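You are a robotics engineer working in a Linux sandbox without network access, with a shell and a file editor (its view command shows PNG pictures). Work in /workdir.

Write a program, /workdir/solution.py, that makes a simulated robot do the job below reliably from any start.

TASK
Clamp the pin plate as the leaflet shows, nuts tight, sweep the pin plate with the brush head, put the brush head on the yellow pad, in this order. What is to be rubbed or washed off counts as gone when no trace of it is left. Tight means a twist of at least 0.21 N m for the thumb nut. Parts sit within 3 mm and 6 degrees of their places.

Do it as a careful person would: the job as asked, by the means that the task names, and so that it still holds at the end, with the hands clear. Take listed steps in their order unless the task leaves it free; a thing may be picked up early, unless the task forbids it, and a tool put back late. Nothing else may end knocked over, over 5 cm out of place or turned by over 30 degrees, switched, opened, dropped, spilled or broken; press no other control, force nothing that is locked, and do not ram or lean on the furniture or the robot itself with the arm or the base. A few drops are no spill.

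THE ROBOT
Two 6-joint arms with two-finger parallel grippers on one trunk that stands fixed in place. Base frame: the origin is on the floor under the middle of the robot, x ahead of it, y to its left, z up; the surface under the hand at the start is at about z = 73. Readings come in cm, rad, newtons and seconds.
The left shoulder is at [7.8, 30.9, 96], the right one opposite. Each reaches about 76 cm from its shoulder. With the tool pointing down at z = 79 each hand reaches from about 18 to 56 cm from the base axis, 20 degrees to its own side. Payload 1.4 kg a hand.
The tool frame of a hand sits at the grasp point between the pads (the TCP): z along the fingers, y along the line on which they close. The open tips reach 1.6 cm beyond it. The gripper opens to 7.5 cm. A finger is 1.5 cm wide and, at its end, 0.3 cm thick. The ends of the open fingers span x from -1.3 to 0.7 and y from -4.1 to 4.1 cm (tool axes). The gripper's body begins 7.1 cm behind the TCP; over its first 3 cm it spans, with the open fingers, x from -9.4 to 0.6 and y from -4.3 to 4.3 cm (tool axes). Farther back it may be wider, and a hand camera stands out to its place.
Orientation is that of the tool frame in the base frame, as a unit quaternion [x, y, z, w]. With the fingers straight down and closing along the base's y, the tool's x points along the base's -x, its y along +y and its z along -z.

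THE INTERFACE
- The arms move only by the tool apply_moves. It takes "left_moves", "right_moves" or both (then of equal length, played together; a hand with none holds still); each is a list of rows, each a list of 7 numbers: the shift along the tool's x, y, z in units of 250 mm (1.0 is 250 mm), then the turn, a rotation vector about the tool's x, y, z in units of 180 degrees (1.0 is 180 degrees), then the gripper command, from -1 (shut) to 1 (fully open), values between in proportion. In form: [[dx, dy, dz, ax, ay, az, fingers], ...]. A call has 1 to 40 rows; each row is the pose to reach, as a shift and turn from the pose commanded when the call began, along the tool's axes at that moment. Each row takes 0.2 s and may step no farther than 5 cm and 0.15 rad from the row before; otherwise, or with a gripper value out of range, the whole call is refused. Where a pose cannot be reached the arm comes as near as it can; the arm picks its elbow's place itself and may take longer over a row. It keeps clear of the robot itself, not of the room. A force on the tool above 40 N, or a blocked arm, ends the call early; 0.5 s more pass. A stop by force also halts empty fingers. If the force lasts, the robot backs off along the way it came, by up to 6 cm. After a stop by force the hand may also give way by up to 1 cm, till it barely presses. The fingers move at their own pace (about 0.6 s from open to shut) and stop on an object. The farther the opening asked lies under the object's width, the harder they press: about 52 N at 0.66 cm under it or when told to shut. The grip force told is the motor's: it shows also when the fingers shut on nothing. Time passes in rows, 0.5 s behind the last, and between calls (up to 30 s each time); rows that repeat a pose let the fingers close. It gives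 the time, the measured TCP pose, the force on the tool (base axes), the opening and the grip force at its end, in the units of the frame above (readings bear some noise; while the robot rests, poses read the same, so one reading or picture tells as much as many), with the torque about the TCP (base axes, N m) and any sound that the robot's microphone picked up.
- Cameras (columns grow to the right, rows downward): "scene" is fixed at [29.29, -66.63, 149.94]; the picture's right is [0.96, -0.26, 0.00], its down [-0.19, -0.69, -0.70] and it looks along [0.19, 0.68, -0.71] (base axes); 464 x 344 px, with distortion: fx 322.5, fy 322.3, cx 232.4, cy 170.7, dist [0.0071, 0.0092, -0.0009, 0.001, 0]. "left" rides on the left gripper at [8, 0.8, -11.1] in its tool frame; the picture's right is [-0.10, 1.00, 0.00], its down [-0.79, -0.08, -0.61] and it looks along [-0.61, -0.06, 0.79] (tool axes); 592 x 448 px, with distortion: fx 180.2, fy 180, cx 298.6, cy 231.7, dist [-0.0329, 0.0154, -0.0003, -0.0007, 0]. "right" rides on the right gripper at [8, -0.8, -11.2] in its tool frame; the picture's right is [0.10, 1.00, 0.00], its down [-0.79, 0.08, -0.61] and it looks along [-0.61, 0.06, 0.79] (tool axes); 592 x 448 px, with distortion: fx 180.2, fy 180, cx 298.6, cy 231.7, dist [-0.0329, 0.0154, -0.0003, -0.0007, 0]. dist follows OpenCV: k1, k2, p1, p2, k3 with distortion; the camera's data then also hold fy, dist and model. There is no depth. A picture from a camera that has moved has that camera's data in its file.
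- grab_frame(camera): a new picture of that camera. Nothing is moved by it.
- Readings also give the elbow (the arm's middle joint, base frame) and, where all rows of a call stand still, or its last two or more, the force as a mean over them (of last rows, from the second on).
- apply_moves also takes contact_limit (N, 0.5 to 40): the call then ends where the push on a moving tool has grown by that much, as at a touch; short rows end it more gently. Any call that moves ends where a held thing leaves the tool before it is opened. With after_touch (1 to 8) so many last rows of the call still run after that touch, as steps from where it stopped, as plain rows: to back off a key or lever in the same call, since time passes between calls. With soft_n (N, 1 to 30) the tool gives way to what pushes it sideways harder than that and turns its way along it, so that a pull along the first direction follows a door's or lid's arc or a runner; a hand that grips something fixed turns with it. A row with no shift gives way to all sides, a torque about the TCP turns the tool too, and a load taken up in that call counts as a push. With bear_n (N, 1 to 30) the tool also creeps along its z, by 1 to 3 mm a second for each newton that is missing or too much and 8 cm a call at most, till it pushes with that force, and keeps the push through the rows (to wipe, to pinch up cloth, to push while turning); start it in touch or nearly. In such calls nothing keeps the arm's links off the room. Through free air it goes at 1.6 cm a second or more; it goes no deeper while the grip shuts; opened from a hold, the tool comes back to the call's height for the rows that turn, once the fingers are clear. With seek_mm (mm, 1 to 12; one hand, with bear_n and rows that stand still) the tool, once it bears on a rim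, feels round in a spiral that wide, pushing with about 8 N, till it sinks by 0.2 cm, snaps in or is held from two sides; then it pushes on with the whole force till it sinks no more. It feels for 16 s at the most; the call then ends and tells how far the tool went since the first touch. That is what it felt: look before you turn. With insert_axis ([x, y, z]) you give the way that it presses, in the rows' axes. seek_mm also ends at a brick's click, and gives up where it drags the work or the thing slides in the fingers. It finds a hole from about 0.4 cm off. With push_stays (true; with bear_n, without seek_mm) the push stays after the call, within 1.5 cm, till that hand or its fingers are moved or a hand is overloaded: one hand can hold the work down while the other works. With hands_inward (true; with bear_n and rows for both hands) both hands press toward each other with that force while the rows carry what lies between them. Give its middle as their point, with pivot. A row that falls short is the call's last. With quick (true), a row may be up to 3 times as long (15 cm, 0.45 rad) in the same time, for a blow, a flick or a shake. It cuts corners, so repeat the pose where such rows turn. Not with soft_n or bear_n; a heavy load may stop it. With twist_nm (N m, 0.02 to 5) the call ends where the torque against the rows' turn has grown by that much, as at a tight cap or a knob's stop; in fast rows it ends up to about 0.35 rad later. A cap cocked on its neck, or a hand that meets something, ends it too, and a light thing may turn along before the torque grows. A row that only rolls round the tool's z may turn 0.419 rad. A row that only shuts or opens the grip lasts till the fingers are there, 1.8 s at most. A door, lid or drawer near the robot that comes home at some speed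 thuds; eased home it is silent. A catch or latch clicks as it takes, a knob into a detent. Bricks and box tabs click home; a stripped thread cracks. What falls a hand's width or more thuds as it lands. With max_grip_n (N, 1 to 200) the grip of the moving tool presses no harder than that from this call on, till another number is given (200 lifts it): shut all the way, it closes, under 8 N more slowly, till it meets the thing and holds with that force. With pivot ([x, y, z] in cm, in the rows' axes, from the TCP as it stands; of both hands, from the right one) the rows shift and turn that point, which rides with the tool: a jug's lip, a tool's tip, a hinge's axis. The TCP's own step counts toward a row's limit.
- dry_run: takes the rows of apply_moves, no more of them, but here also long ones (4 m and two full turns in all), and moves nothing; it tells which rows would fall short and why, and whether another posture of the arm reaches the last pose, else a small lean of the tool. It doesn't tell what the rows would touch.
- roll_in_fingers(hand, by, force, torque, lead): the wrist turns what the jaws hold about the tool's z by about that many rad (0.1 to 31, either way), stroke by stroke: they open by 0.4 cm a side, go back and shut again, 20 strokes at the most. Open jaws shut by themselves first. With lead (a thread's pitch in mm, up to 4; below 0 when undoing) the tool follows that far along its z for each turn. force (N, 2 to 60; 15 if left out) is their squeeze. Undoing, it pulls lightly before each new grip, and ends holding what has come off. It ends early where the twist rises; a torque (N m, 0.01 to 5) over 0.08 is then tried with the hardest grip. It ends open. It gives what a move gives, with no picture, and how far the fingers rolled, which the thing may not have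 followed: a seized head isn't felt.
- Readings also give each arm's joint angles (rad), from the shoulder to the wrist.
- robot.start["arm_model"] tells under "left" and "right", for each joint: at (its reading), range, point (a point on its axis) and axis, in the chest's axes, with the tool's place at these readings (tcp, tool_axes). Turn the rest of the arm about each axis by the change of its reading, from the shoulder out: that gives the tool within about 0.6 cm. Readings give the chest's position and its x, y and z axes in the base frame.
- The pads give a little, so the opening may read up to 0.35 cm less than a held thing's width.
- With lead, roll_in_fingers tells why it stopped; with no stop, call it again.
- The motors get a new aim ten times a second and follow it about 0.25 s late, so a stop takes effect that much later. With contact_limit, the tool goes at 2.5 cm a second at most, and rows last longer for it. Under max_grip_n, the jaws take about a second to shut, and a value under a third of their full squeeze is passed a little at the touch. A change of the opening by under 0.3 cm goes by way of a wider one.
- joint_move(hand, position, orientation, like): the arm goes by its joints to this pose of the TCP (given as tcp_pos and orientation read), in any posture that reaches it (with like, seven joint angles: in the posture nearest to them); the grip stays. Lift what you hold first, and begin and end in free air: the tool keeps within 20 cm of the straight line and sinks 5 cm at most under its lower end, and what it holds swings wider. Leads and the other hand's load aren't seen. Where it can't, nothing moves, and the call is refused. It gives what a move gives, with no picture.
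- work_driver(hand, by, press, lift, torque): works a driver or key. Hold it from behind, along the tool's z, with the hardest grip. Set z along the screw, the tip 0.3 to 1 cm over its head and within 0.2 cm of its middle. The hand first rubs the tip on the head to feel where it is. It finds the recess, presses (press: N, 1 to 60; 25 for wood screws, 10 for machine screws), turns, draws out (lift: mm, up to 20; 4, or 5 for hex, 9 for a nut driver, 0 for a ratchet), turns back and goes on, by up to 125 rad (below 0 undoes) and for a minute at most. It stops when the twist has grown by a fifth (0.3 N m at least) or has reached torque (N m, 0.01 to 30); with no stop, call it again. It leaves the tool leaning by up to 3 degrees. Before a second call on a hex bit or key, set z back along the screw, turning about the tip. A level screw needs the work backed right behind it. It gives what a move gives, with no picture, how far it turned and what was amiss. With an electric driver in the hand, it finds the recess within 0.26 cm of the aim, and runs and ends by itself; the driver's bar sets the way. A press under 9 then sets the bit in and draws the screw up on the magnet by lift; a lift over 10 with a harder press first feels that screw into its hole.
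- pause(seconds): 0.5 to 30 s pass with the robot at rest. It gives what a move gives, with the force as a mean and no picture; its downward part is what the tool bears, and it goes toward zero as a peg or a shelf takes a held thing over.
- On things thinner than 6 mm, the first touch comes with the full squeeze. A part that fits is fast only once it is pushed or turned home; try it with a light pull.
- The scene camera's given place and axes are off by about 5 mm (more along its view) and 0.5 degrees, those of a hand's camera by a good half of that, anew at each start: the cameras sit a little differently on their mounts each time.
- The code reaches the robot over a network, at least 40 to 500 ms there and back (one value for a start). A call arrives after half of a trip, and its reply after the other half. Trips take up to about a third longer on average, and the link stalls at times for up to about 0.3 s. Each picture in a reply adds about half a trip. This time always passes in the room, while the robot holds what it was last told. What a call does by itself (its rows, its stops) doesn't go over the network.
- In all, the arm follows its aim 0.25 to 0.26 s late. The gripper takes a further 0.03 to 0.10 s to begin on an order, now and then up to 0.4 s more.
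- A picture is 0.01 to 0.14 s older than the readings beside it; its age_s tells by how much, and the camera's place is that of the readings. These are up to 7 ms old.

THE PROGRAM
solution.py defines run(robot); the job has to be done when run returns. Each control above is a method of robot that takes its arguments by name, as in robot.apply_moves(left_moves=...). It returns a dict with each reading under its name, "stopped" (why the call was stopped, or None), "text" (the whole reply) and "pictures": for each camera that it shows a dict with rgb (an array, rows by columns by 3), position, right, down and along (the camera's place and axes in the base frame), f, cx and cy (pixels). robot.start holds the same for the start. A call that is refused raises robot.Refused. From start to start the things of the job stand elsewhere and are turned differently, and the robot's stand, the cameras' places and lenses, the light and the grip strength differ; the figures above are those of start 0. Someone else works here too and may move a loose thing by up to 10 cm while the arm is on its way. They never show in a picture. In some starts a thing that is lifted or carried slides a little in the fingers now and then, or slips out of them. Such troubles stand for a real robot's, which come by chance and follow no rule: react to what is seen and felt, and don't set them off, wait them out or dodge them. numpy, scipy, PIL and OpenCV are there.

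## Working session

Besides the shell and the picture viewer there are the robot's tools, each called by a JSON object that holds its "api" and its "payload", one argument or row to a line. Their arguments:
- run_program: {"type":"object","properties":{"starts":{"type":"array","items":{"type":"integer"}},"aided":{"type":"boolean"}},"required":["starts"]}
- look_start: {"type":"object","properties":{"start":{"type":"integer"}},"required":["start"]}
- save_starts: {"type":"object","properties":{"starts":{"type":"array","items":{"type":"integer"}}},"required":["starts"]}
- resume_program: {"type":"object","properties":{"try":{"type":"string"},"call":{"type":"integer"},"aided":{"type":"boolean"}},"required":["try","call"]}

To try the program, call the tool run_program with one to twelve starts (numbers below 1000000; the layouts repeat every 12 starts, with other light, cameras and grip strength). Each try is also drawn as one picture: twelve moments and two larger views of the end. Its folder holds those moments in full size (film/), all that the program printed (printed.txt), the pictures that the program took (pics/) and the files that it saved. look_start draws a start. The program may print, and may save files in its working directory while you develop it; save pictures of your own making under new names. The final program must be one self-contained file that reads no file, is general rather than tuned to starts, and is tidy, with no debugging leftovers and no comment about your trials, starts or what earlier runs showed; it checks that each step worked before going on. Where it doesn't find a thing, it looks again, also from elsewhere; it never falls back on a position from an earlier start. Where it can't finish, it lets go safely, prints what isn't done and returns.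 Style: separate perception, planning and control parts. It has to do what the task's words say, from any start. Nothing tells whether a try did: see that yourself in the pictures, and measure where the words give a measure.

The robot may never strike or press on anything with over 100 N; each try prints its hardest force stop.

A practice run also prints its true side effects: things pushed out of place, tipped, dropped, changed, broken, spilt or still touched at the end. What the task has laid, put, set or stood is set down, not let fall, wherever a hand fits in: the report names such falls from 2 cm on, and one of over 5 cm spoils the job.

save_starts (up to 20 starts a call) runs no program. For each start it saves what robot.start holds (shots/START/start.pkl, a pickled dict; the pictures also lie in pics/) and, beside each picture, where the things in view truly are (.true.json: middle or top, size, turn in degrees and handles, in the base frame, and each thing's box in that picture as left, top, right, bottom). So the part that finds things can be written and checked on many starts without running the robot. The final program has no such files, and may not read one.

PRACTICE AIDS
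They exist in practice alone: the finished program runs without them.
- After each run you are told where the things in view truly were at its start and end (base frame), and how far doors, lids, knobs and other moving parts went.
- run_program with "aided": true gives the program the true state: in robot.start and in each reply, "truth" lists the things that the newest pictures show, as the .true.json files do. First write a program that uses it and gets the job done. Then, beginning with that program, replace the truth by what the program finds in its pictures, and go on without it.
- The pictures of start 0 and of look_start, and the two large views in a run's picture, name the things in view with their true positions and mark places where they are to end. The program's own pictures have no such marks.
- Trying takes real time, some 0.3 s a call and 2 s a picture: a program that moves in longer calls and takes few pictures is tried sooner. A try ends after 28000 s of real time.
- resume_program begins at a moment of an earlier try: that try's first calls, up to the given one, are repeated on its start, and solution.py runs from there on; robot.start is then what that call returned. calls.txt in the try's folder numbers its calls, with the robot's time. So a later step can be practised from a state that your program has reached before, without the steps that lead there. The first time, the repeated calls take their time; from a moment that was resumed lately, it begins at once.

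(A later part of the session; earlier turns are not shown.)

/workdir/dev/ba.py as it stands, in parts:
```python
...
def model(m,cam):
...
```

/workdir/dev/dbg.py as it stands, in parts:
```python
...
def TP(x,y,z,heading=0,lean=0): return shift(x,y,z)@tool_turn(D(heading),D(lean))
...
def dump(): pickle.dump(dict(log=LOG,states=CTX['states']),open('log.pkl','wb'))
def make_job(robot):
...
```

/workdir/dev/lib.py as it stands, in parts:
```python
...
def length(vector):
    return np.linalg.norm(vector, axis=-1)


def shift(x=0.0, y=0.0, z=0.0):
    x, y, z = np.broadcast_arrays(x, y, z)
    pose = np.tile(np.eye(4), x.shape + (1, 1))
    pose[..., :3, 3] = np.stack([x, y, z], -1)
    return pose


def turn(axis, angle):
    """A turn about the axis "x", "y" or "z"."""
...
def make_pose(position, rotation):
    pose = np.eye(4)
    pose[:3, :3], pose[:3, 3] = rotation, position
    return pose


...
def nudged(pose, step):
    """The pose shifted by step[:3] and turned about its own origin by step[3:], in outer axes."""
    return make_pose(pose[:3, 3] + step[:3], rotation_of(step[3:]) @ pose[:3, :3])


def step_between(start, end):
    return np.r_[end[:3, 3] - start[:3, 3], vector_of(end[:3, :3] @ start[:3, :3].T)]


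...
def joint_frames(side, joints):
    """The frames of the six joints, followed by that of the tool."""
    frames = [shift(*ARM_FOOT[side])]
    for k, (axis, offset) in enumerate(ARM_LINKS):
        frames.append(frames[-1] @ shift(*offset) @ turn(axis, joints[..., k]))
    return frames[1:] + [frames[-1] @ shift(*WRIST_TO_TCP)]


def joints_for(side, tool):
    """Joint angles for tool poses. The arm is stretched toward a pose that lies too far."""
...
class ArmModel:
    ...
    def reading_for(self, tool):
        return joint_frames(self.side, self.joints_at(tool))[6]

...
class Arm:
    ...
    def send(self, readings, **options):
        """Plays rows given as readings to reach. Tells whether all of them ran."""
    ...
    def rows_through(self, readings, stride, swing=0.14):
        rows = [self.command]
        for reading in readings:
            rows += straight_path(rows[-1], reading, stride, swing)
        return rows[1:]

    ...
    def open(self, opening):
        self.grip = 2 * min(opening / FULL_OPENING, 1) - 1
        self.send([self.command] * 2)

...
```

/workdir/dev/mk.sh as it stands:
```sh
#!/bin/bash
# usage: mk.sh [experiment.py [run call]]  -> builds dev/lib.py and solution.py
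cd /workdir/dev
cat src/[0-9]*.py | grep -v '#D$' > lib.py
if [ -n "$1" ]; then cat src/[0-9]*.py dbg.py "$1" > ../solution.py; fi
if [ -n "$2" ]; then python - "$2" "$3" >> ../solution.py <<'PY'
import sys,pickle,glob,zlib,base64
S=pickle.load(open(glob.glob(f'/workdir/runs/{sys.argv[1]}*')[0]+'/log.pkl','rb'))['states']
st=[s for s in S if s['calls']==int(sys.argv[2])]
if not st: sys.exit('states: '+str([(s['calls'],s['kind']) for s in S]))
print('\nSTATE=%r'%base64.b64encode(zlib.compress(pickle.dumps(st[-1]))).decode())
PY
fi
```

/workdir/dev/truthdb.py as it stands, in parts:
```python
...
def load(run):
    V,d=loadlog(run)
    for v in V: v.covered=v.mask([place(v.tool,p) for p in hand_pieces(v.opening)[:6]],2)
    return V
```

```bash
cd /workdir/dev; python - <<'E'
import pickle,numpy as np
from lib import *
np.set_printoptions(precision=1,suppress=True,linewidth=200)
st,log=pickle.load(open('../runs/007_start4/log.pkl','rb'));h='right'
print(log[0][3].keys(), log[0][3]['right_joint angles'],log[0][3]['right_orientation'],log[0][3]['right_tcp_pos'])
off=None
for tag,p,R,r in log[:58]:
    q=np.array(r[h+'_joint angles'])[[0,1,3,4,5,6]]
    T=make_pose(r[h+'_tcp_pos'],Rotation.from_quat(r[h+'_orientation']).as_matrix())
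    qm=joints_for(h,T);qc=joints_for(h,make_pose(p,R))
    if off is None: print(q,qm);off=1;q0=q;qm0=qm
    print(f'{tag:8s}',(q-q0)*1000,(qm-qm0)*1000,(qc-qm0)*1000)
E
```

```text
dict_keys(['stopped', 'text', 'time', 'left_tcp_pos', 'left_orientation', 'left_force', 'left_moment', 'left_opening', 'left_finger_force', 'left_joint angles', 'left_elbow', 'right_tcp_pos', 'right_orientation', 'right_force', 'right_moment', 'right_opening', 'right_finger_force', 'right_joint angles', 'right_elbow', "right joints allow a turn about the tool's z of", 'chest position', 'chest axes', 'truth', 'pictures']) [0.557, 0.745, 0.0, 1.274, 0.742, 1.585, 0.038] [-0.25, 0.95, 0.049, 0.183] [48.02, -3.94, 86.2]
[0.6 0.7 1.3 0.7 1.6 0. ] [0.6 0.7 1.3 0.7 0.  0. ]
go       [0. 0. 0. 0. 0. 0.] [0. 0. 0. 0. 0. 0.] [ -0.6  -3.1  14.1 -14.   -1.9  -9.2]
ax0      [0. 4. 0. 0. 0. 0.] [-0.3  2.4 -0.2  0.1  1.6  1.4] [ -1.7   0.5   7.8 -11.3  -2.3 -10.3]
ax0      [-4.  7. -3. -2.  0. -1.] [-2.9  6.5 -6.   1.8  0.6 -1. ] [ -2.9   4.2   1.5  -8.7  -2.7 -11.3]
ax0      [-4.  7. -3. -2.  0. -1.] [-3.   6.8 -6.6  2.1  0.6 -1.1] [ -4.    7.8  -4.9  -6.   -3.1 -12.3]
ax0      [ -5.   9. -12.  -2.   0.  -3.] [ -5.4   9.4 -13.8   2.1  -1.5  -5.6] [ -5.1  11.5 -11.2  -3.3  -3.5 -13.3]
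ax0      [ -7.  14. -17.   0.   0.  -5.] [ -6.2  14.6 -20.    3.   -1.8  -6.4] [ -6.2  15.2 -17.7  -0.6  -3.9 -14.4]
ax0      [ -7.  14. -16.   0.   0.  -5.] [ -5.3  12.3 -14.1   0.    0.4  -5.9] [ -5.1  11.5 -11.2  -3.3  -3.5 -13.3]
ax0      [-5. 11. -3. -2.  0. -5.] [-5.  11.2 -4.9  0.4  0.2 -5. ] [ -4.    7.8  -4.9  -6.   -3.1 -12.3]
ax0      [-5. 11. -3. -2.  0. -5.] [-4.9 10.8 -4.2  0.1  0.3 -4.9] [ -2.9   4.2   1.5  -8.7  -2.7 -11.3]
ax0      [-4.  7.  4. -4.  0. -5.] [-2.7  5.5  4.9 -3.6  0.7 -4.7] [ -1.7   0.5   7.8 -11.3  -2.3 -10.3]
ax0      [-4.  4.  7. -5.  0. -5.] [-2.3  3.3  8.  -4.5  0.8 -4.4] [ -0.6  -3.1  14.1 -14.   -1.9  -9.2]
ax0      [-4.  2. 14. -9.  0. -5.] [-2.7  1.8 10.8 -4.3 -2.1 -6.2] [  0.5  -6.7  20.3 -16.6  -1.5  -8.2]
ax0      [ -2.  -3.  21. -12.   0.  -5.] [ -1.6  -4.1  20.5 -10.   -1.2  -5.3] [  1.6 -10.3  26.5 -19.2  -1.   -7.2]
ax0      [ -2.  -1.  18. -12.   0.  -5.] [-1.4 -2.3 16.1 -9.3 -0.5 -5.2] [  0.5  -6.7  20.3 -16.6  -1.5  -8.2]
ax0      [ -2.  -1.  11. -12.   0.  -5.] [-1.7 -2.3  9.7 -9.5 -0.9 -6. ] [ -0.6  -3.1  14.1 -14.   -1.9  -9.2]
ax1      [  0.  -1.   9. -12.   0.  -3.] [ 0.1 -0.2  5.1 -7.  -0.6 -6.2] [  1.2  -0.8  10.2 -12.3  -1.2  -7.6]
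ax1      [  2.   2.   5. -12.   0.  -3.] [ 2.5  0.5  5.2 -9.9  0.8 -4.6] [  3.    1.4   6.2 -10.6  -0.5  -5.9]
ax1      [  3.   4.   0. -11.   0.  -3.] [  4.9   2.7   1.2 -10.4   0.   -4.1] [ 4.7  3.7  2.3 -8.9  0.1 -4.3]
ax1      [ 7.  7. -7. -7.  0. -3.] [ 7.   7.3 -7.6 -6.1  0.4 -4. ] [ 6.5  6.  -1.7 -7.2  0.8 -2.6]
ax1      [  7.  11. -12.  -5.   0.  -1.] [  8.2   8.6 -11.2  -3.8   0.9  -2.9] [ 8.3  8.3 -5.7 -5.5  1.5 -0.9]
ax1      [  7.   9. -12.  -5.   0.  -3.] [  7.9   8.5 -12.2  -2.7   0.8  -3.1] [ 6.5  6.  -1.7 -7.2  0.8 -2.6]
ax1      [  3.   9. -10.  -4.   0.  -3.] [  4.5   9.2 -11.9  -1.5   1.5  -2.8] [ 4.7  3.7  2.3 -8.9  0.1 -4.3]
ax1      [ 2.  9.  2. -4.  0. -3.] [ 3.3  8.2 -1.2 -0.9  0.2 -3.1] [  3.    1.4   6.2 -10.6  -0.5  -5.9]
ax1      [ 2.  7.  5. -7.  0. -3.] [ 1.8  7.   4.5 -5.  -0.3 -4. ] [  1.2  -0.8  10.2 -12.3  -1.2  -7.6]
ax1      [-2.  4. 11. -7.  0. -3.] [-1.6  1.7 11.6 -7.  -1.1 -5.2] [ -0.6  -3.1  14.1 -14.   -1.9  -9.2]
ax1      [-4.  0. 16. -9.  0. -3.] [-2.3  1.3 11.  -3.7  0.3 -4.3] [ -2.4  -5.4  17.9 -15.6  -2.5 -10.9]
ax1      [ -7.   0.  18. -12.  -2.  -5.] [ -5.7  -1.5  18.4 -10.2  -0.1  -5.7] [ -4.2  -7.6  21.8 -17.3  -3.2 -12.6]
ax1      [ -5.   0.  18. -11.  -2.  -5.] [ -4.5  -0.7  17.1 -10.1  -1.9  -6.1] [ -2.4  -5.4  17.9 -15.6  -2.5 -10.9]
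ax1      [ -4.   0.  11. -11.   0.  -5.] [-1.9  0.6  8.3 -8.6  0.7 -4.5] [ -0.6  -3.1  14.1 -14.   -1.9  -9.2]
ax2      [ -4.   0.   5. -11.  -2.  -5.] [-2.7  1.6  1.7 -5.4 -1.3 -7. ] [ -0.6  -4.1  11.6 -10.6  -1.9  -9.2]
ax2      [-2. -1.  7. -7. -2. -5.] [-1.9 -3.   8.9 -8.  -1.  -6.2] [-0.6 -5.   9.2 -7.2 -1.9 -9.2]
ax2      [-4.  0.  5. -5. -2. -5.] [-2.7 -1.7  5.4 -3.9 -1.8 -6.8] [-0.6 -5.9  6.7 -3.8 -1.9 -9.2]
ax2      [-4. -1.  2. -2. -2. -5.] [-2.3 -4.1  6.6 -4.7 -1.1 -6.6] [-0.6 -6.8  4.2 -0.4 -1.9 -9.2]
ax2      [-4. -1. -3.  3. -2. -5.] [-2.5 -3.3 -1.6  2.8 -1.2 -6.8] [-0.6 -7.7  1.7  3.  -1.9 -9.2]
ax2      [-4. -1. -3.  3. -2. -5.] [-2.5 -3.  -0.6  1.4 -1.2 -6.8] [-0.6 -6.8  4.2 -0.4 -1.9 -9.2]
ax2      [-2.  0. -3.  2. -2. -5.] [-1.8 -2.9 -0.2  1.  -0.9 -6.1] [-0.6 -5.9  6.7 -3.8 -1.9 -9.2]
ax2      [-2. -1.  5.  0. -2. -5.] [-1.5 -1.   2.1  3.  -0.6 -5.8] [-0.6 -5.   9.2 -7.2 -1.9 -9.2]
ax2      [-2. -1.  9. -5. -2. -5.] [-1.2 -0.6  6.3 -1.6 -0.5 -5.6] [ -0.6  -4.1  11.6 -10.6  -1.9  -9.2]
ax2      [-4.  0.  9. -7. -2. -5.] [-2.1 -0.4  7.6 -5.  -0.3 -6.4] [ -0.6  -3.1  14.1 -14.   -1.9  -9.2]
ax2      [-2.  0.  9. -9. -2. -5.] [-1.6 -0.3  7.7 -5.2 -0.1 -6. ] [ -0.6  -2.1  16.5 -17.3  -1.9  -9.2]
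ax2      [ -2.   0.  12. -12.  -2.  -5.] [ -0.6  -0.9  13.3 -12.6  -1.   -4.8] [ -0.6  -1.2  18.9 -20.7  -1.9  -9.2]
ax2      [ -2.   0.  16. -12.  -2.  -5.] [ -0.8  -1.5  15.5 -11.8   0.2  -5.3] [ -0.6  -2.1  16.5 -17.3  -1.9  -9.2]
ax2      [ -2.   0.  14. -12.  -2.  -5.] [ -0.6  -0.9  13.4 -10.2   0.3  -5.1] [ -0.6  -3.1  14.1 -14.   -1.9  -9.2]
wait     [ -2.   0.  14. -12.  -2.  -5.] [ -1.   -3.3  17.5 -14.3  -1.6  -7.1] [ -0.6  -3.1  14.1 -14.   -1.9  -9.2]
wait     [ -2.   0.  14. -12.  -2.  -5.] [ -0.9  -2.7  16.5 -13.9  -1.5  -7.1] [ -0.6  -3.1  14.1 -14.   -1.9  -9.2]
wait     [ -2.   0.  14. -12.  -2.  -5.] [ -0.9  -2.8  16.3 -13.6  -1.5  -7.1] [ -0.6  -3.1  14.1 -14.   -1.9  -9.2]
settle0  [-25.  16.  49. -68.  -7. -22.] [-24.6  15.6  49.7 -67.2  -6.8 -23.8] [-23.3  16.2  55.7 -75.  -10.4 -30.3]
settle0  [-23.  19.  54. -75.  -9. -31.] [-22.8  17.3  56.6 -76.2 -10.3 -33.7] [-22.   16.9  61.6 -82.8 -13.9 -36.7]
settle0  [-25.  18.  68. -86.  -9. -29.] [-24.1  17.2  67.4 -84.3  -8.6 -30.8] [-22.5  15.8  60.7 -81.7 -13.9 -33.3]
settle0  [-23.  18.  49. -77.  -9. -29.] [-23.   16.7  47.8 -75.4 -10.  -32.6] [-21.7  14.9  48.8 -72.5 -15.7 -32.8]
settle0  [-23.  16.  65. -81. -11. -29.] [-23.3  15.1  64.2 -77.6 -10.8 -29.6] [-22.   14.3  56.7 -72.2 -16.1 -30.5]
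settle0  [-23.  18.  51. -75. -11. -29.] [-23.1  16.7  49.1 -72.6 -10.6 -30. ] [-22.   15.5  48.1 -69.6 -15.7 -31.1]
settle1  [ 40. -50.  44.   3.   3.  25.] [ 39.7 -50.9  42.8   6.1   4.9  25.9] [ 44.4 -57.3  39.2  15.8  15.   32.5]
settle1  [ 47. -54.  30.  24.  17.  30.] [ 47.  -54.7  30.2  23.9  17.6  30.8] [ 49.1 -63.3  35.4  25.8  25.   39.2]
settle1  [ 45. -54.  32.  24.  19.  41.] [ 46.  -54.9  31.5  24.8  18.1  38.1] [ 46.5 -65.9  44.4  17.8  22.4  41. ]
settle1  [ 43. -64.  54.   7.  19.  39.] [ 44.6 -66.8  55.    7.5  20.3  40.1] [ 44.9 -68.3  52.1   8.8  19.2  35.4]
settle1  [ 43. -61.  37.  14.  17.  35.] [ 43.9 -61.4  37.6  14.1  16.8  35.6] [ 44.7 -58.6  36.4  17.2  13.9  27.9]
settle1  [ 43. -56.  38.  15.  15.  34.] [ 44.4 -55.5  36.2  17.9  15.5  32.5] [ 45.1 -54.5  38.   18.9  12.1  24.8]
```

```bash
cd /workdir/dev; cat > e7.py <<'E'
def run(robot):
    job=make_job(robot);out=[];rng=np.random.default_rng(0)
    P=[TP(0,8,17,-25,10),TP(-3,28,15,40,0),TP(12,26,15,10,35),TP(-12,14,16,-70,25)]
    dec=np.array([1,1,-.8,-.8,.62,.62,-.47,-.47,.33,.33,-.2,-.2,0]);dec2=np.array([1.6,-1.6,1.3,-1.1,.9,-.7,.5,-.3,0])
    for k in(0,1):
        a=job.arms[k];h=a.side;M=np.diag([1,1-2*k,1,1.])
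        for n,T in enumerate(P):
            T=M@T@M;R0=a.model.reading_for(T);q0=joints_for(h,R0)
            a.send(a.rows_through([R0],3))
            def rec(tag,R): out.append((h,n,tag,step_between(R,a.reading),q0,np.array(a.reply[h+'_joint angles'])))
            def trust(g): a.command=shift(*(g*(a.reading-a.command)[:3,3]))@a.command
            for S in('down','rot','rot2','old'):
                a.send(a.rows_through([nudged(R0,rng.normal(size=6)*[1,1,0,.04,.04,.04]+[0,0,2,0,0,0])],3))
                for it in range(3):
                    if S=='down': rows=[shift(z=z)@R0 for z in(1.2,1.2,.8,.4,0)]
                    if S=='rot': rows=[R0]+[nudged(R0,np.r_[0,0,0,turn('z',q0[0])[:3,:3]@np.array([.012,.008,.012])*d]) for d in dec]
                    if S=='rot2': rows=[R0]+[nudged(R0,np.r_[0,0,0,turn('z',q0[0])[:3,:3]@np.array([.012,.008,.012])*d]) for d in dec2]
                    if S=='old': rows=[R0]+list(joint_frames(h,q0+np.outer(dec*8,[0.6,1,-1,1.3,1.3,1.3])/1000)[6])
                    a.send(a.rows_through(rows,4));rec(f'{S}{it}',R0);trust(.7)
                for z in(.3,1.5):
                    R=shift(z=-z)@R0;a.send(a.rows_through([R],.4));rec(f'{S}-{z}',R)
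        a.send(a.rows_through([a.model.reading_for(TP(-14,40 if k==0 else -40,22))],3))
    pickle.dump(out,open('fr.pkl','wb'))
E
./mk.sh e7.py
```

```text
(no output)
```

{"api": "run_program", "payload": {
  "starts": [9,4],
  "aided": true
}}

```text
start 9: the program ran to its end; ended at 426 s after 202 calls; force stops 0; side effects: none; picture: runs/016_start9/film.png
truly, at the start (base frame, cm): locating pin middle [50.6, 38.7, 75.6], turned 128.0 degrees; locating pin middle [59.1, 18.3, 75.6], turned -39.0 degrees; rest button middle [64.9, 10.7, 74.2], turned -11.0 degrees; rest button middle [54.3, 40.0, 75.0], turned 86.0 degrees; stop pin middle [44.4, 43.3, 75.7], turned 134.0 degrees; stop pin middle [61.6, 34.2, 74.9], turned -2.0 degrees; pin plate middle [56.5, -24.8, 74.7], turned -90.0 degrees; heel post middle [66.7, 7.1, 75.5], turned -89.0 degrees; buffer sleeve middle [58.0, -9.7, 75.1], turned -164.0 degrees; strap clamp middle [43.1, -20.4, 74.4], turned 90.0 degrees; thick washer middle [37.4, -19.0, 74.8], turned -90.0 degrees; heel post middle [60.4, -4.9, 76.3], turned -48.0 degrees; buffer sleeve middle [65.0, -19.2, 74.3], turned 178.0 degrees; strap clamp middle [43.1, -33.1, 74.4], turned -90.0 degrees; thick washer middle [37.4, -24.5, 74.8], turned -90.0 degrees; thumb nut middle [37.4, -30.0, 74.6], turned -90.0 degrees
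truly, at the end (base frame, cm): locating pin middle [50.6, 38.7, 75.6], turned 128.0 degrees; locating pin middle [59.1, 18.3, 75.6], turned -39.0 degrees; rest button middle [64.9, 10.7, 74.2], turned -11.0 degrees; rest button middle [54.3, 40.0, 75.0], turned 86.0 degrees; stop pin middle [44.4, 43.3, 75.7], turned 134.0 degrees; stop pin middle [61.6, 34.2, 74.9], turned -2.0 degrees; pin plate middle [56.5, -24.8, 74.7], turned -90.0 degrees; heel post middle [66.7, 7.1, 75.5], turned -89.0 degrees; buffer sleeve middle [58.0, -9.7, 75.1], turned -164.0 degrees; strap clamp middle [43.1, -20.4, 74.4], turned 90.0 degrees; thick washer middle [37.4, -19.0, 74.8], turned -90.0 degrees; heel post middle [60.4, -4.9, 76.3], turned -48.0 degrees; strap clamp middle [43.1, -33.1, 74.4], turned -90.0 degrees; thick washer middle [37.4, -24.5, 74.8], turned -90.0 degrees; thumb nut middle [37.4, -30.0, 74.6], turned -90.0 degrees; thumb nut middle [58.5, -39.0, 74.6], turned 71.0 degrees

start 4: the program ran to its end; ended at 385 s after 202 calls; force stops 0; side effects: none; picture: runs/016_start4/film.png
truly, at the start (base frame, cm): locating pin middle [60.5, 11.3, 75.6], turned 172.0 degrees; locating pin middle [65.7, 18.2, 74.8], turned 68.0 degrees; rest button middle [58.5, 15.9, 75.0], turned -71.0 degrees; rest button middle [51.0, 43.3, 75.0], turned -36.0 degrees; stop pin middle [40.9, 42.7, 75.7], turned -35.0 degrees; stop pin middle [59.1, -0.2, 75.7], turned -124.0 degrees; pin plate middle [56.5, -24.8, 74.7], turned -90.0 degrees; heel post middle [48.1, -27.4, 76.3], turned -95.0 degrees; buffer sleeve middle [66.1, -8.7, 74.3], turned 121.0 degrees; strap clamp middle [43.1, -20.4, 74.4], turned 90.0 degrees; thick washer middle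 [37.4, -19.0, 74.8], turned -90.0 degrees; heel post middle [65.1, -27.1, 75.5], turned -54.0 degrees; buffer sleeve middle [48.8, -39.1, 75.1], turned 120.0 degrees; strap clamp middle [43.1, -33.1, 74.4], turned -90.0 degrees; thick washer middle [37.4, -24.5, 74.8], turned -90.0 degrees; thumb nut middle [37.4, -30.0, 74.6], turned -90.0 degrees
truly, at the end (base frame, cm): locating pin middle [60.5, 11.3, 75.6], turned 172.0 degrees; locating pin middle [65.7, 18.2, 74.8], turned 68.0 degrees; rest button middle [58.5, 15.9, 75.0], turned -71.0 degrees; rest button middle [51.0, 43.3, 75.0], turned -36.0 degrees; stop pin middle [40.9, 42.7, 75.7], turned -35.0 degrees; stop pin middle [59.1, -0.2, 75.7], turned -124.0 degrees; pin plate middle [56.5, -24.8, 74.7], turned -90.0 degrees; heel post middle [48.1, -27.4, 76.3], turned -95.0 degrees; buffer sleeve middle [66.1, -8.7, 74.3], turned 121.0 degrees; strap clamp middle [43.1, -20.4, 74.4], turned 90.0 degrees; thick washer middle [37.4, -19.0, 74.8], turned -90.0 degrees; heel post middle [65.1, -27.1, 75.5], turned -54.0 degrees; buffer sleeve middle [48.8, -39.1, 75.1], turned 120.0 degrees; strap clamp middle [43.1, -33.1, 74.4], turned -90.0 degrees; thick washer middle [37.4, -24.5, 74.8], turned -90.0 degrees; thumb nut middle [37.4, -30.0, 74.6], turned -90.0 degrees
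```

```bash
cd /workdir/dev; python - <<'E'
import pickle,numpy as np,collections
from lib import *
np.set_printoptions(precision=1,suppress=True,linewidth=200)
G=collections.defaultdict(list)
for r in('016_start9','016_start4'):
  for h,n,tag,s,q0,q in pickle.load(open(f'../runs/{r}/fr.pkl','rb')):
    R=turn('z',-q0[0])[:3,:3];G[tag].append(np.r_[R@s[:3]*10,R@s[3:]*1000])
for t,v in G.items():
    v=np.array(v);print(f'{t:9s} mean',v.mean(0),'sd',v.std(0),'lat rms %.2f max %.2f'%(np.sqrt((v[:,:2]**2).sum(1).mean()),length(v[:,:2]).max()))
print(np.array(G['rot1']))
print(np.array(G['rot-0.3'])-np.array(G['rot2']) if len(G['rot2'])==16 else '')
E
```

```text
down0     mean [-0.6 -0.3  0.8 -2.6  1.6  1.6] sd [0.7 0.5 1.2 3.8 3.6 3.4] lat rms 1.14 max 2.05
down1     mean [-0.1 -0.1  0.3 -2.7  1.6  1.2] sd [0.5 0.4 0.5 3.1 3.4 2.9] lat rms 0.64 max 1.10
down2     mean [-0.2 -0.   0.5 -2.4  1.5  1.2] sd [0.5 0.3 0.4 2.9 3.6 2.7] lat rms 0.65 max 1.08
down-0.3  mean [-0.3  0.   0.  -2.2  1.8  1.3] sd [0.5 0.3 0.8 3.1 3.6 2.9] lat rms 0.62 max 1.29
down-1.5  mean [ 0.1  0.   0.2 -2.2  1.2  1. ] sd [0.7 0.4 0.8 2.7 3.3 3.1] lat rms 0.76 max 1.39
rot0      mean [ 0.4  0.2 -1.3  0.6  1.9 -0. ] sd [0.6 0.6 1.  1.7 1.9 2.6] lat rms 0.99 max 2.14
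rot1      mean [-0.1  0.1 -0.7  0.2  2.9 -0. ] sd [0.6 0.4 0.8 1.5 2.  1.8] lat rms 0.74 max 1.25
rot2      mean [ 0.  -0.2 -0.1  0.6  2.4 -0.5] sd [0.5 0.4 0.9 1.4 3.  1.6] lat rms 0.69 max 1.22
rot-0.3   mean [-0.5  0.1  0.9  0.   3.1  0.1] sd [0.5 0.3 0.8 1.  2.5 1.8] lat rms 0.79 max 1.69
rot-1.5   mean [-0.3 -0.   1.2  0.4  2.8 -0.3] sd [0.4 0.5 0.6 1.3 2.8 1.9] lat rms 0.67 max 1.58
rot20     mean [ 0.3 -0.1  0.2  0.1  0.4 -1.1] sd [0.6 0.5 0.9 1.6 1.7 1.6] lat rms 0.85 max 1.77
rot21     mean [-0.  -0.1  0.2  0.5 -0.3 -1. ] sd [0.5 0.3 0.7 1.4 2.3 1.5] lat rms 0.60 max 1.16
rot22     mean [ 0.3  0.2  0.2 -0.4  0.4 -0.6] sd [0.6 0.3 0.5 1.3 2.1 1.7] lat rms 0.80 max 2.01
rot2-0.3  mean [-0.9  0.1  0.2 -0.3  3.7 -0.8] sd [0.6 0.3 0.9 1.2 2.1 1.8] lat rms 1.15 max 2.43
rot2-1.5  mean [-0.8  0.   0.7 -0.1  3.5 -0.4] sd [0.5 0.6 1.2 1.5 2.8 2.5] lat rms 1.14 max 1.89
old0      mean [-0.2  0.1 -0.1  0.5  0.6 -0.5] sd [0.9 0.6 1.  2.4 3.3 2.4] lat rms 1.14 max 2.62
old1      mean [ 0.1 -0.2 -0.  -0.4  0.5  0.2] sd [0.9 0.5 1.1 1.3 3.2 1.7] lat rms 1.00 max 2.07
old2      mean [-0.1  0.  -0.2 -0.4  1.   0.1] sd [0.5 0.3 0.7 2.5 2.  1.5] lat rms 0.63 max 1.23
old-0.3   mean [-0.5  0.2  0.7 -0.7  2.7  0.4] sd [0.4 0.4 0.6 2.5 2.4 1.4] lat rms 0.81 max 1.40
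old-1.5   mean [-0.7  0.1  0.9 -0.4  3.3  0.2] sd [0.7 0.4 1.1 2.  2.8 2.1] lat rms 1.06 max 2.22
[[-1.2 -0.1 -2.3  0.5  5.4  2.6]
 [ 0.4  0.2  0.3  0.4  4.3  0.1]
 [-0.8  0.4 -2.1  1.7  4.7 -1.2]
 [ 0.2  0.1 -1.6 -1.9  4.3  2.9]
 [ 0.   0.8  0.5  0.1  7.1  0.8]
 [ 0.2 -0.2 -0.9 -0.8  3.1  1.7]
 [-0.8 -0.2 -1.3  1.8  3.4  1.7]
 [-0.3  0.2 -0.2 -2.5  3.3 -2.9]
 [-0.   0.2  0.2  0.9 -0.9 -2.6]
 [ 0.5  0.5 -0.7 -2.5 -0.1 -2.2]
 [ 0.5  0.9  0.1  3.8  1.4 -0.1]
 [ 0.2 -0.2 -0.3  0.1  2.5  1. ]
 [-0.2  0.7 -0.8  0.3  2.8  1.9]
 [-0.  -0.3 -0.3  0.8  1.4 -1.3]
 [-0.6 -0.8 -1.1  0.4  3.2 -2. ]
 [ 1.   0.1 -0.2 -0.3  0.6 -0.9]]
[[-0.6  0.3  1.2  0.   0.   0. ]
 [ 0.1 -0.2  1.9  0.   0.   0. ]
 [-2.   0.7 -1.8 -0.7 -0.1  1.9]
 [-0.7  0.6  0.  -0.9  4.7  0.2]
 [ 0.1  0.8  1.5 -0.8 -1.8  1.9]
 [ 0.6  0.2  2.6 -1.5 -3.7  0. ]
 [-0.4 -0.5  0.8 -1.3  0.3 -2.5]
 [-0.4  0.5  1.5 -0.2  1.9  0.2]
 [-0.2  0.9  0.9 -0.7  1.9  1.9]
 [-0.  -0.2  0.7 -2.5  1.4 -0. ]
 [-1.4  0.8 -0.2 -0.   4.5  4.4]
 [-1.   0.7  1.4  0.1  2.4  2.5]
 [ 1.1  0.3  3.6  0.  -6.3  0.1]
 [-0.6  0.2 -0.2  0.   0.   0. ]
 [-2.1 -0.3 -0.4 -0.7  4.8 -0.6]
 [-0.8 -0.5  1.6  0.2  2.  -1.4]]
```

```bash
cd /workdir/runs; grep -v "settle" 014_start9/printed.txt | cut -c1-190 | head -70
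```

```text
  29 p15 == t=51 real=104 rest button left 2.0 [ 7. 38.  2.] lean  5 hd   19 pit   5 jaw  -0 -> [1.5 5.8 3.7] lean  5 hd  -30 pit   5 jaw   0 
  31 p16 refit rest button merit 1.49 mm [ 0.2 -0.  -0. ] deg [ 0.   0.  11.7] at [ 7. 38.  2.] tilt 0 | err mm [-0.1  0.3 -0. ] true tilt 0
  31 p16 SETBACK the rest button lies otherwise than it seemed
  31 p16 == t=87 real=130 rest button left 2.0 [ 7. 38.  2.] lean  5 hd   16 pit   5 jaw  -0 -> [1.5 5.8 3.7] lean  5 hd  -30 pit   5 jaw   0 
  33 p17 refit rest button merit 1.57 mm [ 0.1 -0.1  0. ] deg [ 0.   0.  11.3] at [ 7. 38.  2.] tilt 0 | err mm [ 0.   0.2 -0. ] true tilt 0
  33 p17 SETBACK the rest button lies otherwise than it seemed
  33 p17 == t=92 real=138 rest button left 2.0 [ 7. 38.  2.] lean  5 hd   12 pit   5 jaw   0 -> [1.5 5.8 3.7] lean  5 hd  -30 pit   5 jaw   0 
  35 p18 refit rest button merit 1.56 mm [ 0.7 -0.4 -0. ] deg [-0.   0.  10.9] at [ 7.1 38.   2. ] tilt 0 | err mm [ 0.7 -0.2 -0. ] true tilt 0
  35 p18 SETBACK the rest button lies otherwise than it seemed
  35 p18 == t=96 real=145 rest button left 2.0 [ 7.1 38.   2. ] lean  5 hd    8 pit   5 jaw  -0 -> [1.5 5.8 3.7] lean  5 hd  -30 pit   5 jaw   0 
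  37 p19 refit rest button merit 1.59 mm [-0.7  0.5 -0. ] deg [ 0. -0. 15.] at [ 7. 38.  2.] tilt 0 | err mm [-0.   0.3 -0. ] true tilt 0
  37 p19 SETBACK the rest button lies otherwise than it seemed
  37 p19 == t=100 real=151 rest button left 2.0 [ 7. 38.  2.] lean  5 hd    8 pit   5 jaw  -0 -> [1.5 5.8 3.7] lean  5 hd  -30 pit   5 jaw   0 
  39 p20 refit rest button merit 1.59 mm [0.2 0.1 0. ] deg [  0.    0.  -17.7] at [ 7. 38.  2.] tilt 0 | err mm [ 0.2  0.5 -0. ] true tilt 0
  39 p20 SETBACK the rest button lies otherwise than it seemed
  39 p20 == t=105 real=159 rest button left 2.0 [ 7. 38.  2.] lean  5 hd   20 pit   5 jaw   0 -> [1.5 5.8 3.7] lean  5 hd  -30 pit   5 jaw   0 
  41 p21 refit rest button merit 1.53 mm [-1.   0.3 -0. ] deg [-0.   0.  11.1] at [ 6.9 38.1  2. ] tilt 0 | err mm [-0.8  0.7 -0. ] true tilt 0
  41 p21 SETBACK the rest button lies otherwise than it seemed
  41 p21 == t=110 real=166 rest button left 2.0 [ 6.9 38.1  2. ] lean  5 hd   17 pit   5 jaw   0 -> [1.5 5.8 3.7] lean  5 hd  -30 pit   5 jaw   0 
  43 p22 refit rest button merit 1.57 mm [ 0.5 -0.3 -0. ] deg [-0.  -0.  10.9] at [ 7. 38.  2.] tilt 0 | err mm [-0.3  0.4 -0. ] true tilt 0
  43 p22 SETBACK the rest button lies otherwise than it seemed
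  43 p22 == t=114 real=174 rest button left 2.0 [ 7. 38.  2.] lean  5 hd   12 pit   5 jaw  -0 -> [1.5 5.8 3.7] lean  5 hd  -30 pit   5 jaw   0 
  45 p23 refit rest button merit 1.50 mm [ 0.5 -0.7 -0. ] deg [-0.   0.  13.6] at [ 7. 38.  2.] tilt 0 | err mm [ 0.2 -0.2 -0. ] true tilt 0
  45 p23 SETBACK the rest button lies otherwise than it seemed
  45 p23 == t=118 real=183 rest button left 2.0 [ 7. 38.  2.] lean  5 hd   11 pit   5 jaw  -0 -> [1.5 5.8 3.7] lean  5 hd  -30 pit   5 jaw   0 
  47 p24 refit rest button merit 1.56 mm [0.  0.1 0. ] deg [0.  0.  0.7] at [ 7. 38.  2.] tilt 0 | err mm [ 0.2 -0.1 -0. ] true tilt 0
  50 p25 refit rest button merit 1.48 mm [-0.3  0.4 -0. ] deg [ 0.   0.  13.5] at [ 7. 38.  2.] tilt 0 | err mm [-0.1  0.2 -0. ] true tilt 0
  50 p25 at grasp mm [ 0.2 -0.2  1.7] deg [ -0.   -0.1 -13.7]
  51 p25 corrected mm [ 0.5 -1.4 -0.7] deg [-0.3  0.  -0.1]
  52 p25 corrected mm [-0.2 -0.7 -0.2] deg [-0.2  0.   0.1]
  53 p25 shut 1.29 1.36
  56 p26   in hand 0.11 mm [-0.1 -0.  -0.1] deg [-0.1  0.   0. ] at [1.6 5.7 6.3] tilt 0 | err mm [-2.2  1.1 -3.4] true tilt 0
  56 p26   in hand 0.62 mm [-3.7  0.1 -1.7] deg [-0.4  0.6  0. ] at [1.9 5.5 6.4] tilt 1 | err mm [ 0.8 -0.5 -1.5] true tilt 0
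  62 p26 lowered (0.0, 0.0) left 0.07 None [-1.6, 1.2, 4.6] mm [ 0.7 -0.3  0.7] deg [0.  0.2 0. ]
  65 p27 sits rest button rating 0.00 agreement 0.00 mm [0. 0. 0.] deg [0. 0. 0.] at [1.5 5.8 3.7] tilt 0 | err mm [ 0.   0.  -0.5] true tilt 0
  65 p27 LOSE ['rest button'] the rest button is not where it was put
  71 p30 looked around [1.5  5.8  3.75] {}
  71 p30 SETBACK the rest button is not where it was put
  71 p30 == t=163 real=251 rest button left 2.1 [1.5 5.8 3.8] lean  5 hd  -21 pit   5 jaw  -0 -> [1.5 5.8 3.7] lean  5 hd  -30 pit   5 jaw   0 
  73 p31 refit rest button merit 1.13 mm [-0.3 -0.  -0. ] deg [ 0.  -0.  -1.4] at [1.5 5.8 3.8] tilt 0 | err mm [-0.2 -0.  -0.5] true tilt 0
  80 p32 refit rest button merit 1.09 mm [ 0.1 -0.1  0. ] deg [ -0.   0. -13.] at [1.5 5.8 3.8] tilt 0 | err mm [-0.1 -0.2 -0.5] true tilt 0
  80 p32 at grasp mm [-0.1  0.9  0.2] deg [-0.2 -0.2 13.4]
  81 p32 shut 1.26 1.36
  84 p33   in hand 0.77 mm [-0.8 -0.1 -0.4] deg [-0.  -0.2  0. ] at [1.6 5.8 6.1] tilt 0 | err mm [ 1.1 -1.1 -1. ] true tilt 1
  84 p33   in hand 0.67 mm [-0.8 -0.1 -0.3] deg [ 0.  -0.4 -0. ] at [1.6 5.8 6.1] tilt 0 | err mm [ 1.1 -1.2 -1. ] true tilt 1
  90 p33 lowered (0.0, 0.0) left -0.07 None [0.0, 0.8, 0.3] mm [ 0.6 -0.  -0.7] deg [-0.  -0.2 -0. ]
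  93 p34 sits rest button rating 0.53 agreement 0.84 mm [-0.4 -0.2 -0. ] deg [-0.1 -0.  -0.2] at [1.5 5.8 3.7] tilt 0 | err mm [ 0.   0.  -0.5] true tilt 0
  93 p34 == t=200 real=304 rest button left 3.4 [17.6  8.7  1.2] lean 30 hd  -31 pit  30 jaw  -0 -> [-1.5 -5.8  3.7] lean 30 hd  -45 pit  30 jaw   0 
  95 p35 refit rest button merit 1.50 mm [-0.7 -1.4 -0. ] deg [ 0. -0. -4.] at [17.5  8.5  1.2] tilt 0 | err mm [-0.7 -1.5 -0. ] true tilt 0
 100 p36    low share 0.5
 100 p36 refit rest button merit 1.40 mm [ 0.   0.1 -0. ] deg [ 0.  -0.   8.8] at [17.5  8.6  1.2] tilt 0 | err mm [-0.6 -1.4 -0. ] true tilt 0
 100 p36 at grasp mm [-3.9  1.4 -6.6] deg [ 0.3  0.9 -8.9]
 101 p36 corrected mm [-0.6  1.   1.3] deg [ 0.2 -0.1  0. ]
 102 p36 corrected mm [ 3.2 -0.5  3.8] deg [-0.1 -0.3 -0.1]
 103 p36 shut 1.26 1.36
 106 p37   in hand 0.49 mm [ 0.7 -0.4  0.5] deg [ 0.3  0.3 -0.2] at [-1.3 -6.1  6.4] tilt 0 | err mm [-0.5  0.   0.7] true tilt 3
 106 p37   in hand 0.68 mm [-0.1 -0.7  2.1] deg [ 1.1  4.3 -0.8] at [-1.3 -6.2  6.3] tilt 4 | err mm [ 0.4 -1.3 -0.4] true tilt 3
 110 p37 lowered (0.0, 0.0) left 1.09 stopped in row 4 (left hand): the force on the tool changed by as much as was asked; the commanded pose now lies on the row's line, as far along as the 
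 112 p38   in hand 0.80 mm [-0.2 -0.   0.2] deg [ 0.3  0.1 -0.2] at [-1.2 -5.8  5.9] tilt 0 | err mm [ 0.5 -1.8  0.1] true tilt 3
 112 p38   in hand 0.74 mm [-0.5 -0.1  0.9] deg [ 0.4 -0.4 -0.3] at [-1.2 -5.8  5.9] tilt 1 | err mm [ 1.  -2.3 -0.2] true tilt 3
 118 p38 lowered (0.0, 0.0) left -0.06 None [-1.1, 1.8, 2.6] mm [ 0.5 -0.9 -0.6] deg [-0.3 -0.5  0. ]
 121 p39 sits rest button rating 0.55 agreement 0.62 mm [ 0.4 -0.9 -0. ] deg [0. 0. 1.] at [-1.5 -5.8  3.7] tilt 0 | err mm [ 0.   0.  -0.5] true tilt 0
 121 p39 == t=242 real=378 locating pin left 2.1 [ 3.3 36.7  2.6] lean  0 hd   13 pit   0 jaw   0 -> [-1.5  5.8  4.3] lean  0 hd  -15 pit   0 jaw   0 
 123 p40 refit locating pin merit 1.29 mm [ 0.4 -0.2 -0. ] deg [ -0.    0.  -10.4] at [ 3.3 36.7  2.6] tilt 0 | err mm [0.2 0.1 0. ] true tilt 0
 123 p40 SETBACK the locating pin lies otherwise than it seemed
 123 p40 == t=251 real=390 locating pin left 2.1 [ 3.3 36.7  2.6] lean  0 hd   18 pit  -0 jaw   0 -> [-1.5  5.8  4.3] lean  0 hd  -15 pit   0 jaw   0 
 125 p41 refit locating pin merit 1.40 mm [-0.3  0.4  0. ] deg [ -0.   -0.  -13.9] at [ 3.3 36.8  2.6] tilt 0 | err mm [-0.1  0.5  0. ] true tilt 0
 125 p41 SETBACK the locating pin lies otherwise than it seemed
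 125 p41 == t=256 real=401 locating pin left 2.1 [ 3.3 36.8  2.6] lean  0 hd   19 pit  -0 jaw  -0 -> [-1.5  5.8  4.3] lean  0 hd  -15 pit   0 jaw   0 
 127 p42    low share 0.51
```

```bash
cd /workdir/runs; awk '$1>=93 && $1<=118' 014_start9/printed.txt | grep settle | cut -c1-100; sed -n '95,104p' 014_start9/calls.txt | cut -c1-260
```

```text
  96 p35    settle [ 1.7 -0.6  4. ]
  97 p35    settle [ 1.6 -1.   0.6]
  98 p35    settle [ 0.1 -0.6 -0.3]
 107 p37    settle [-0.2  1.1  0.2]
 108 p37    settle [-0.5  0.2 -0.9]
 109 p37    settle [ 0.1  0.3 -0.1]
 113 p38    settle [-1.4  1.7 -1.3]
 114 p38    settle [ 1.  -0.3  1.1]
 115 p38    settle [-0.3  0.1 -1.1]
 116 p38    settle [ 1.6 -1.2  1.1]
 117 p38    settle [-1.   0.7  0.1]
95 203.6 s grab_frame
96 205.6 s apply_moves
97 207.4 s apply_moves
98 208.9 s apply_moves
99 210.5 s apply_moves
100 210.8 s grab_frame
101 213.2 s apply_moves
102 214.8 s apply_moves
103 216.2 s apply_moves
104 217.5 s apply_moves
```

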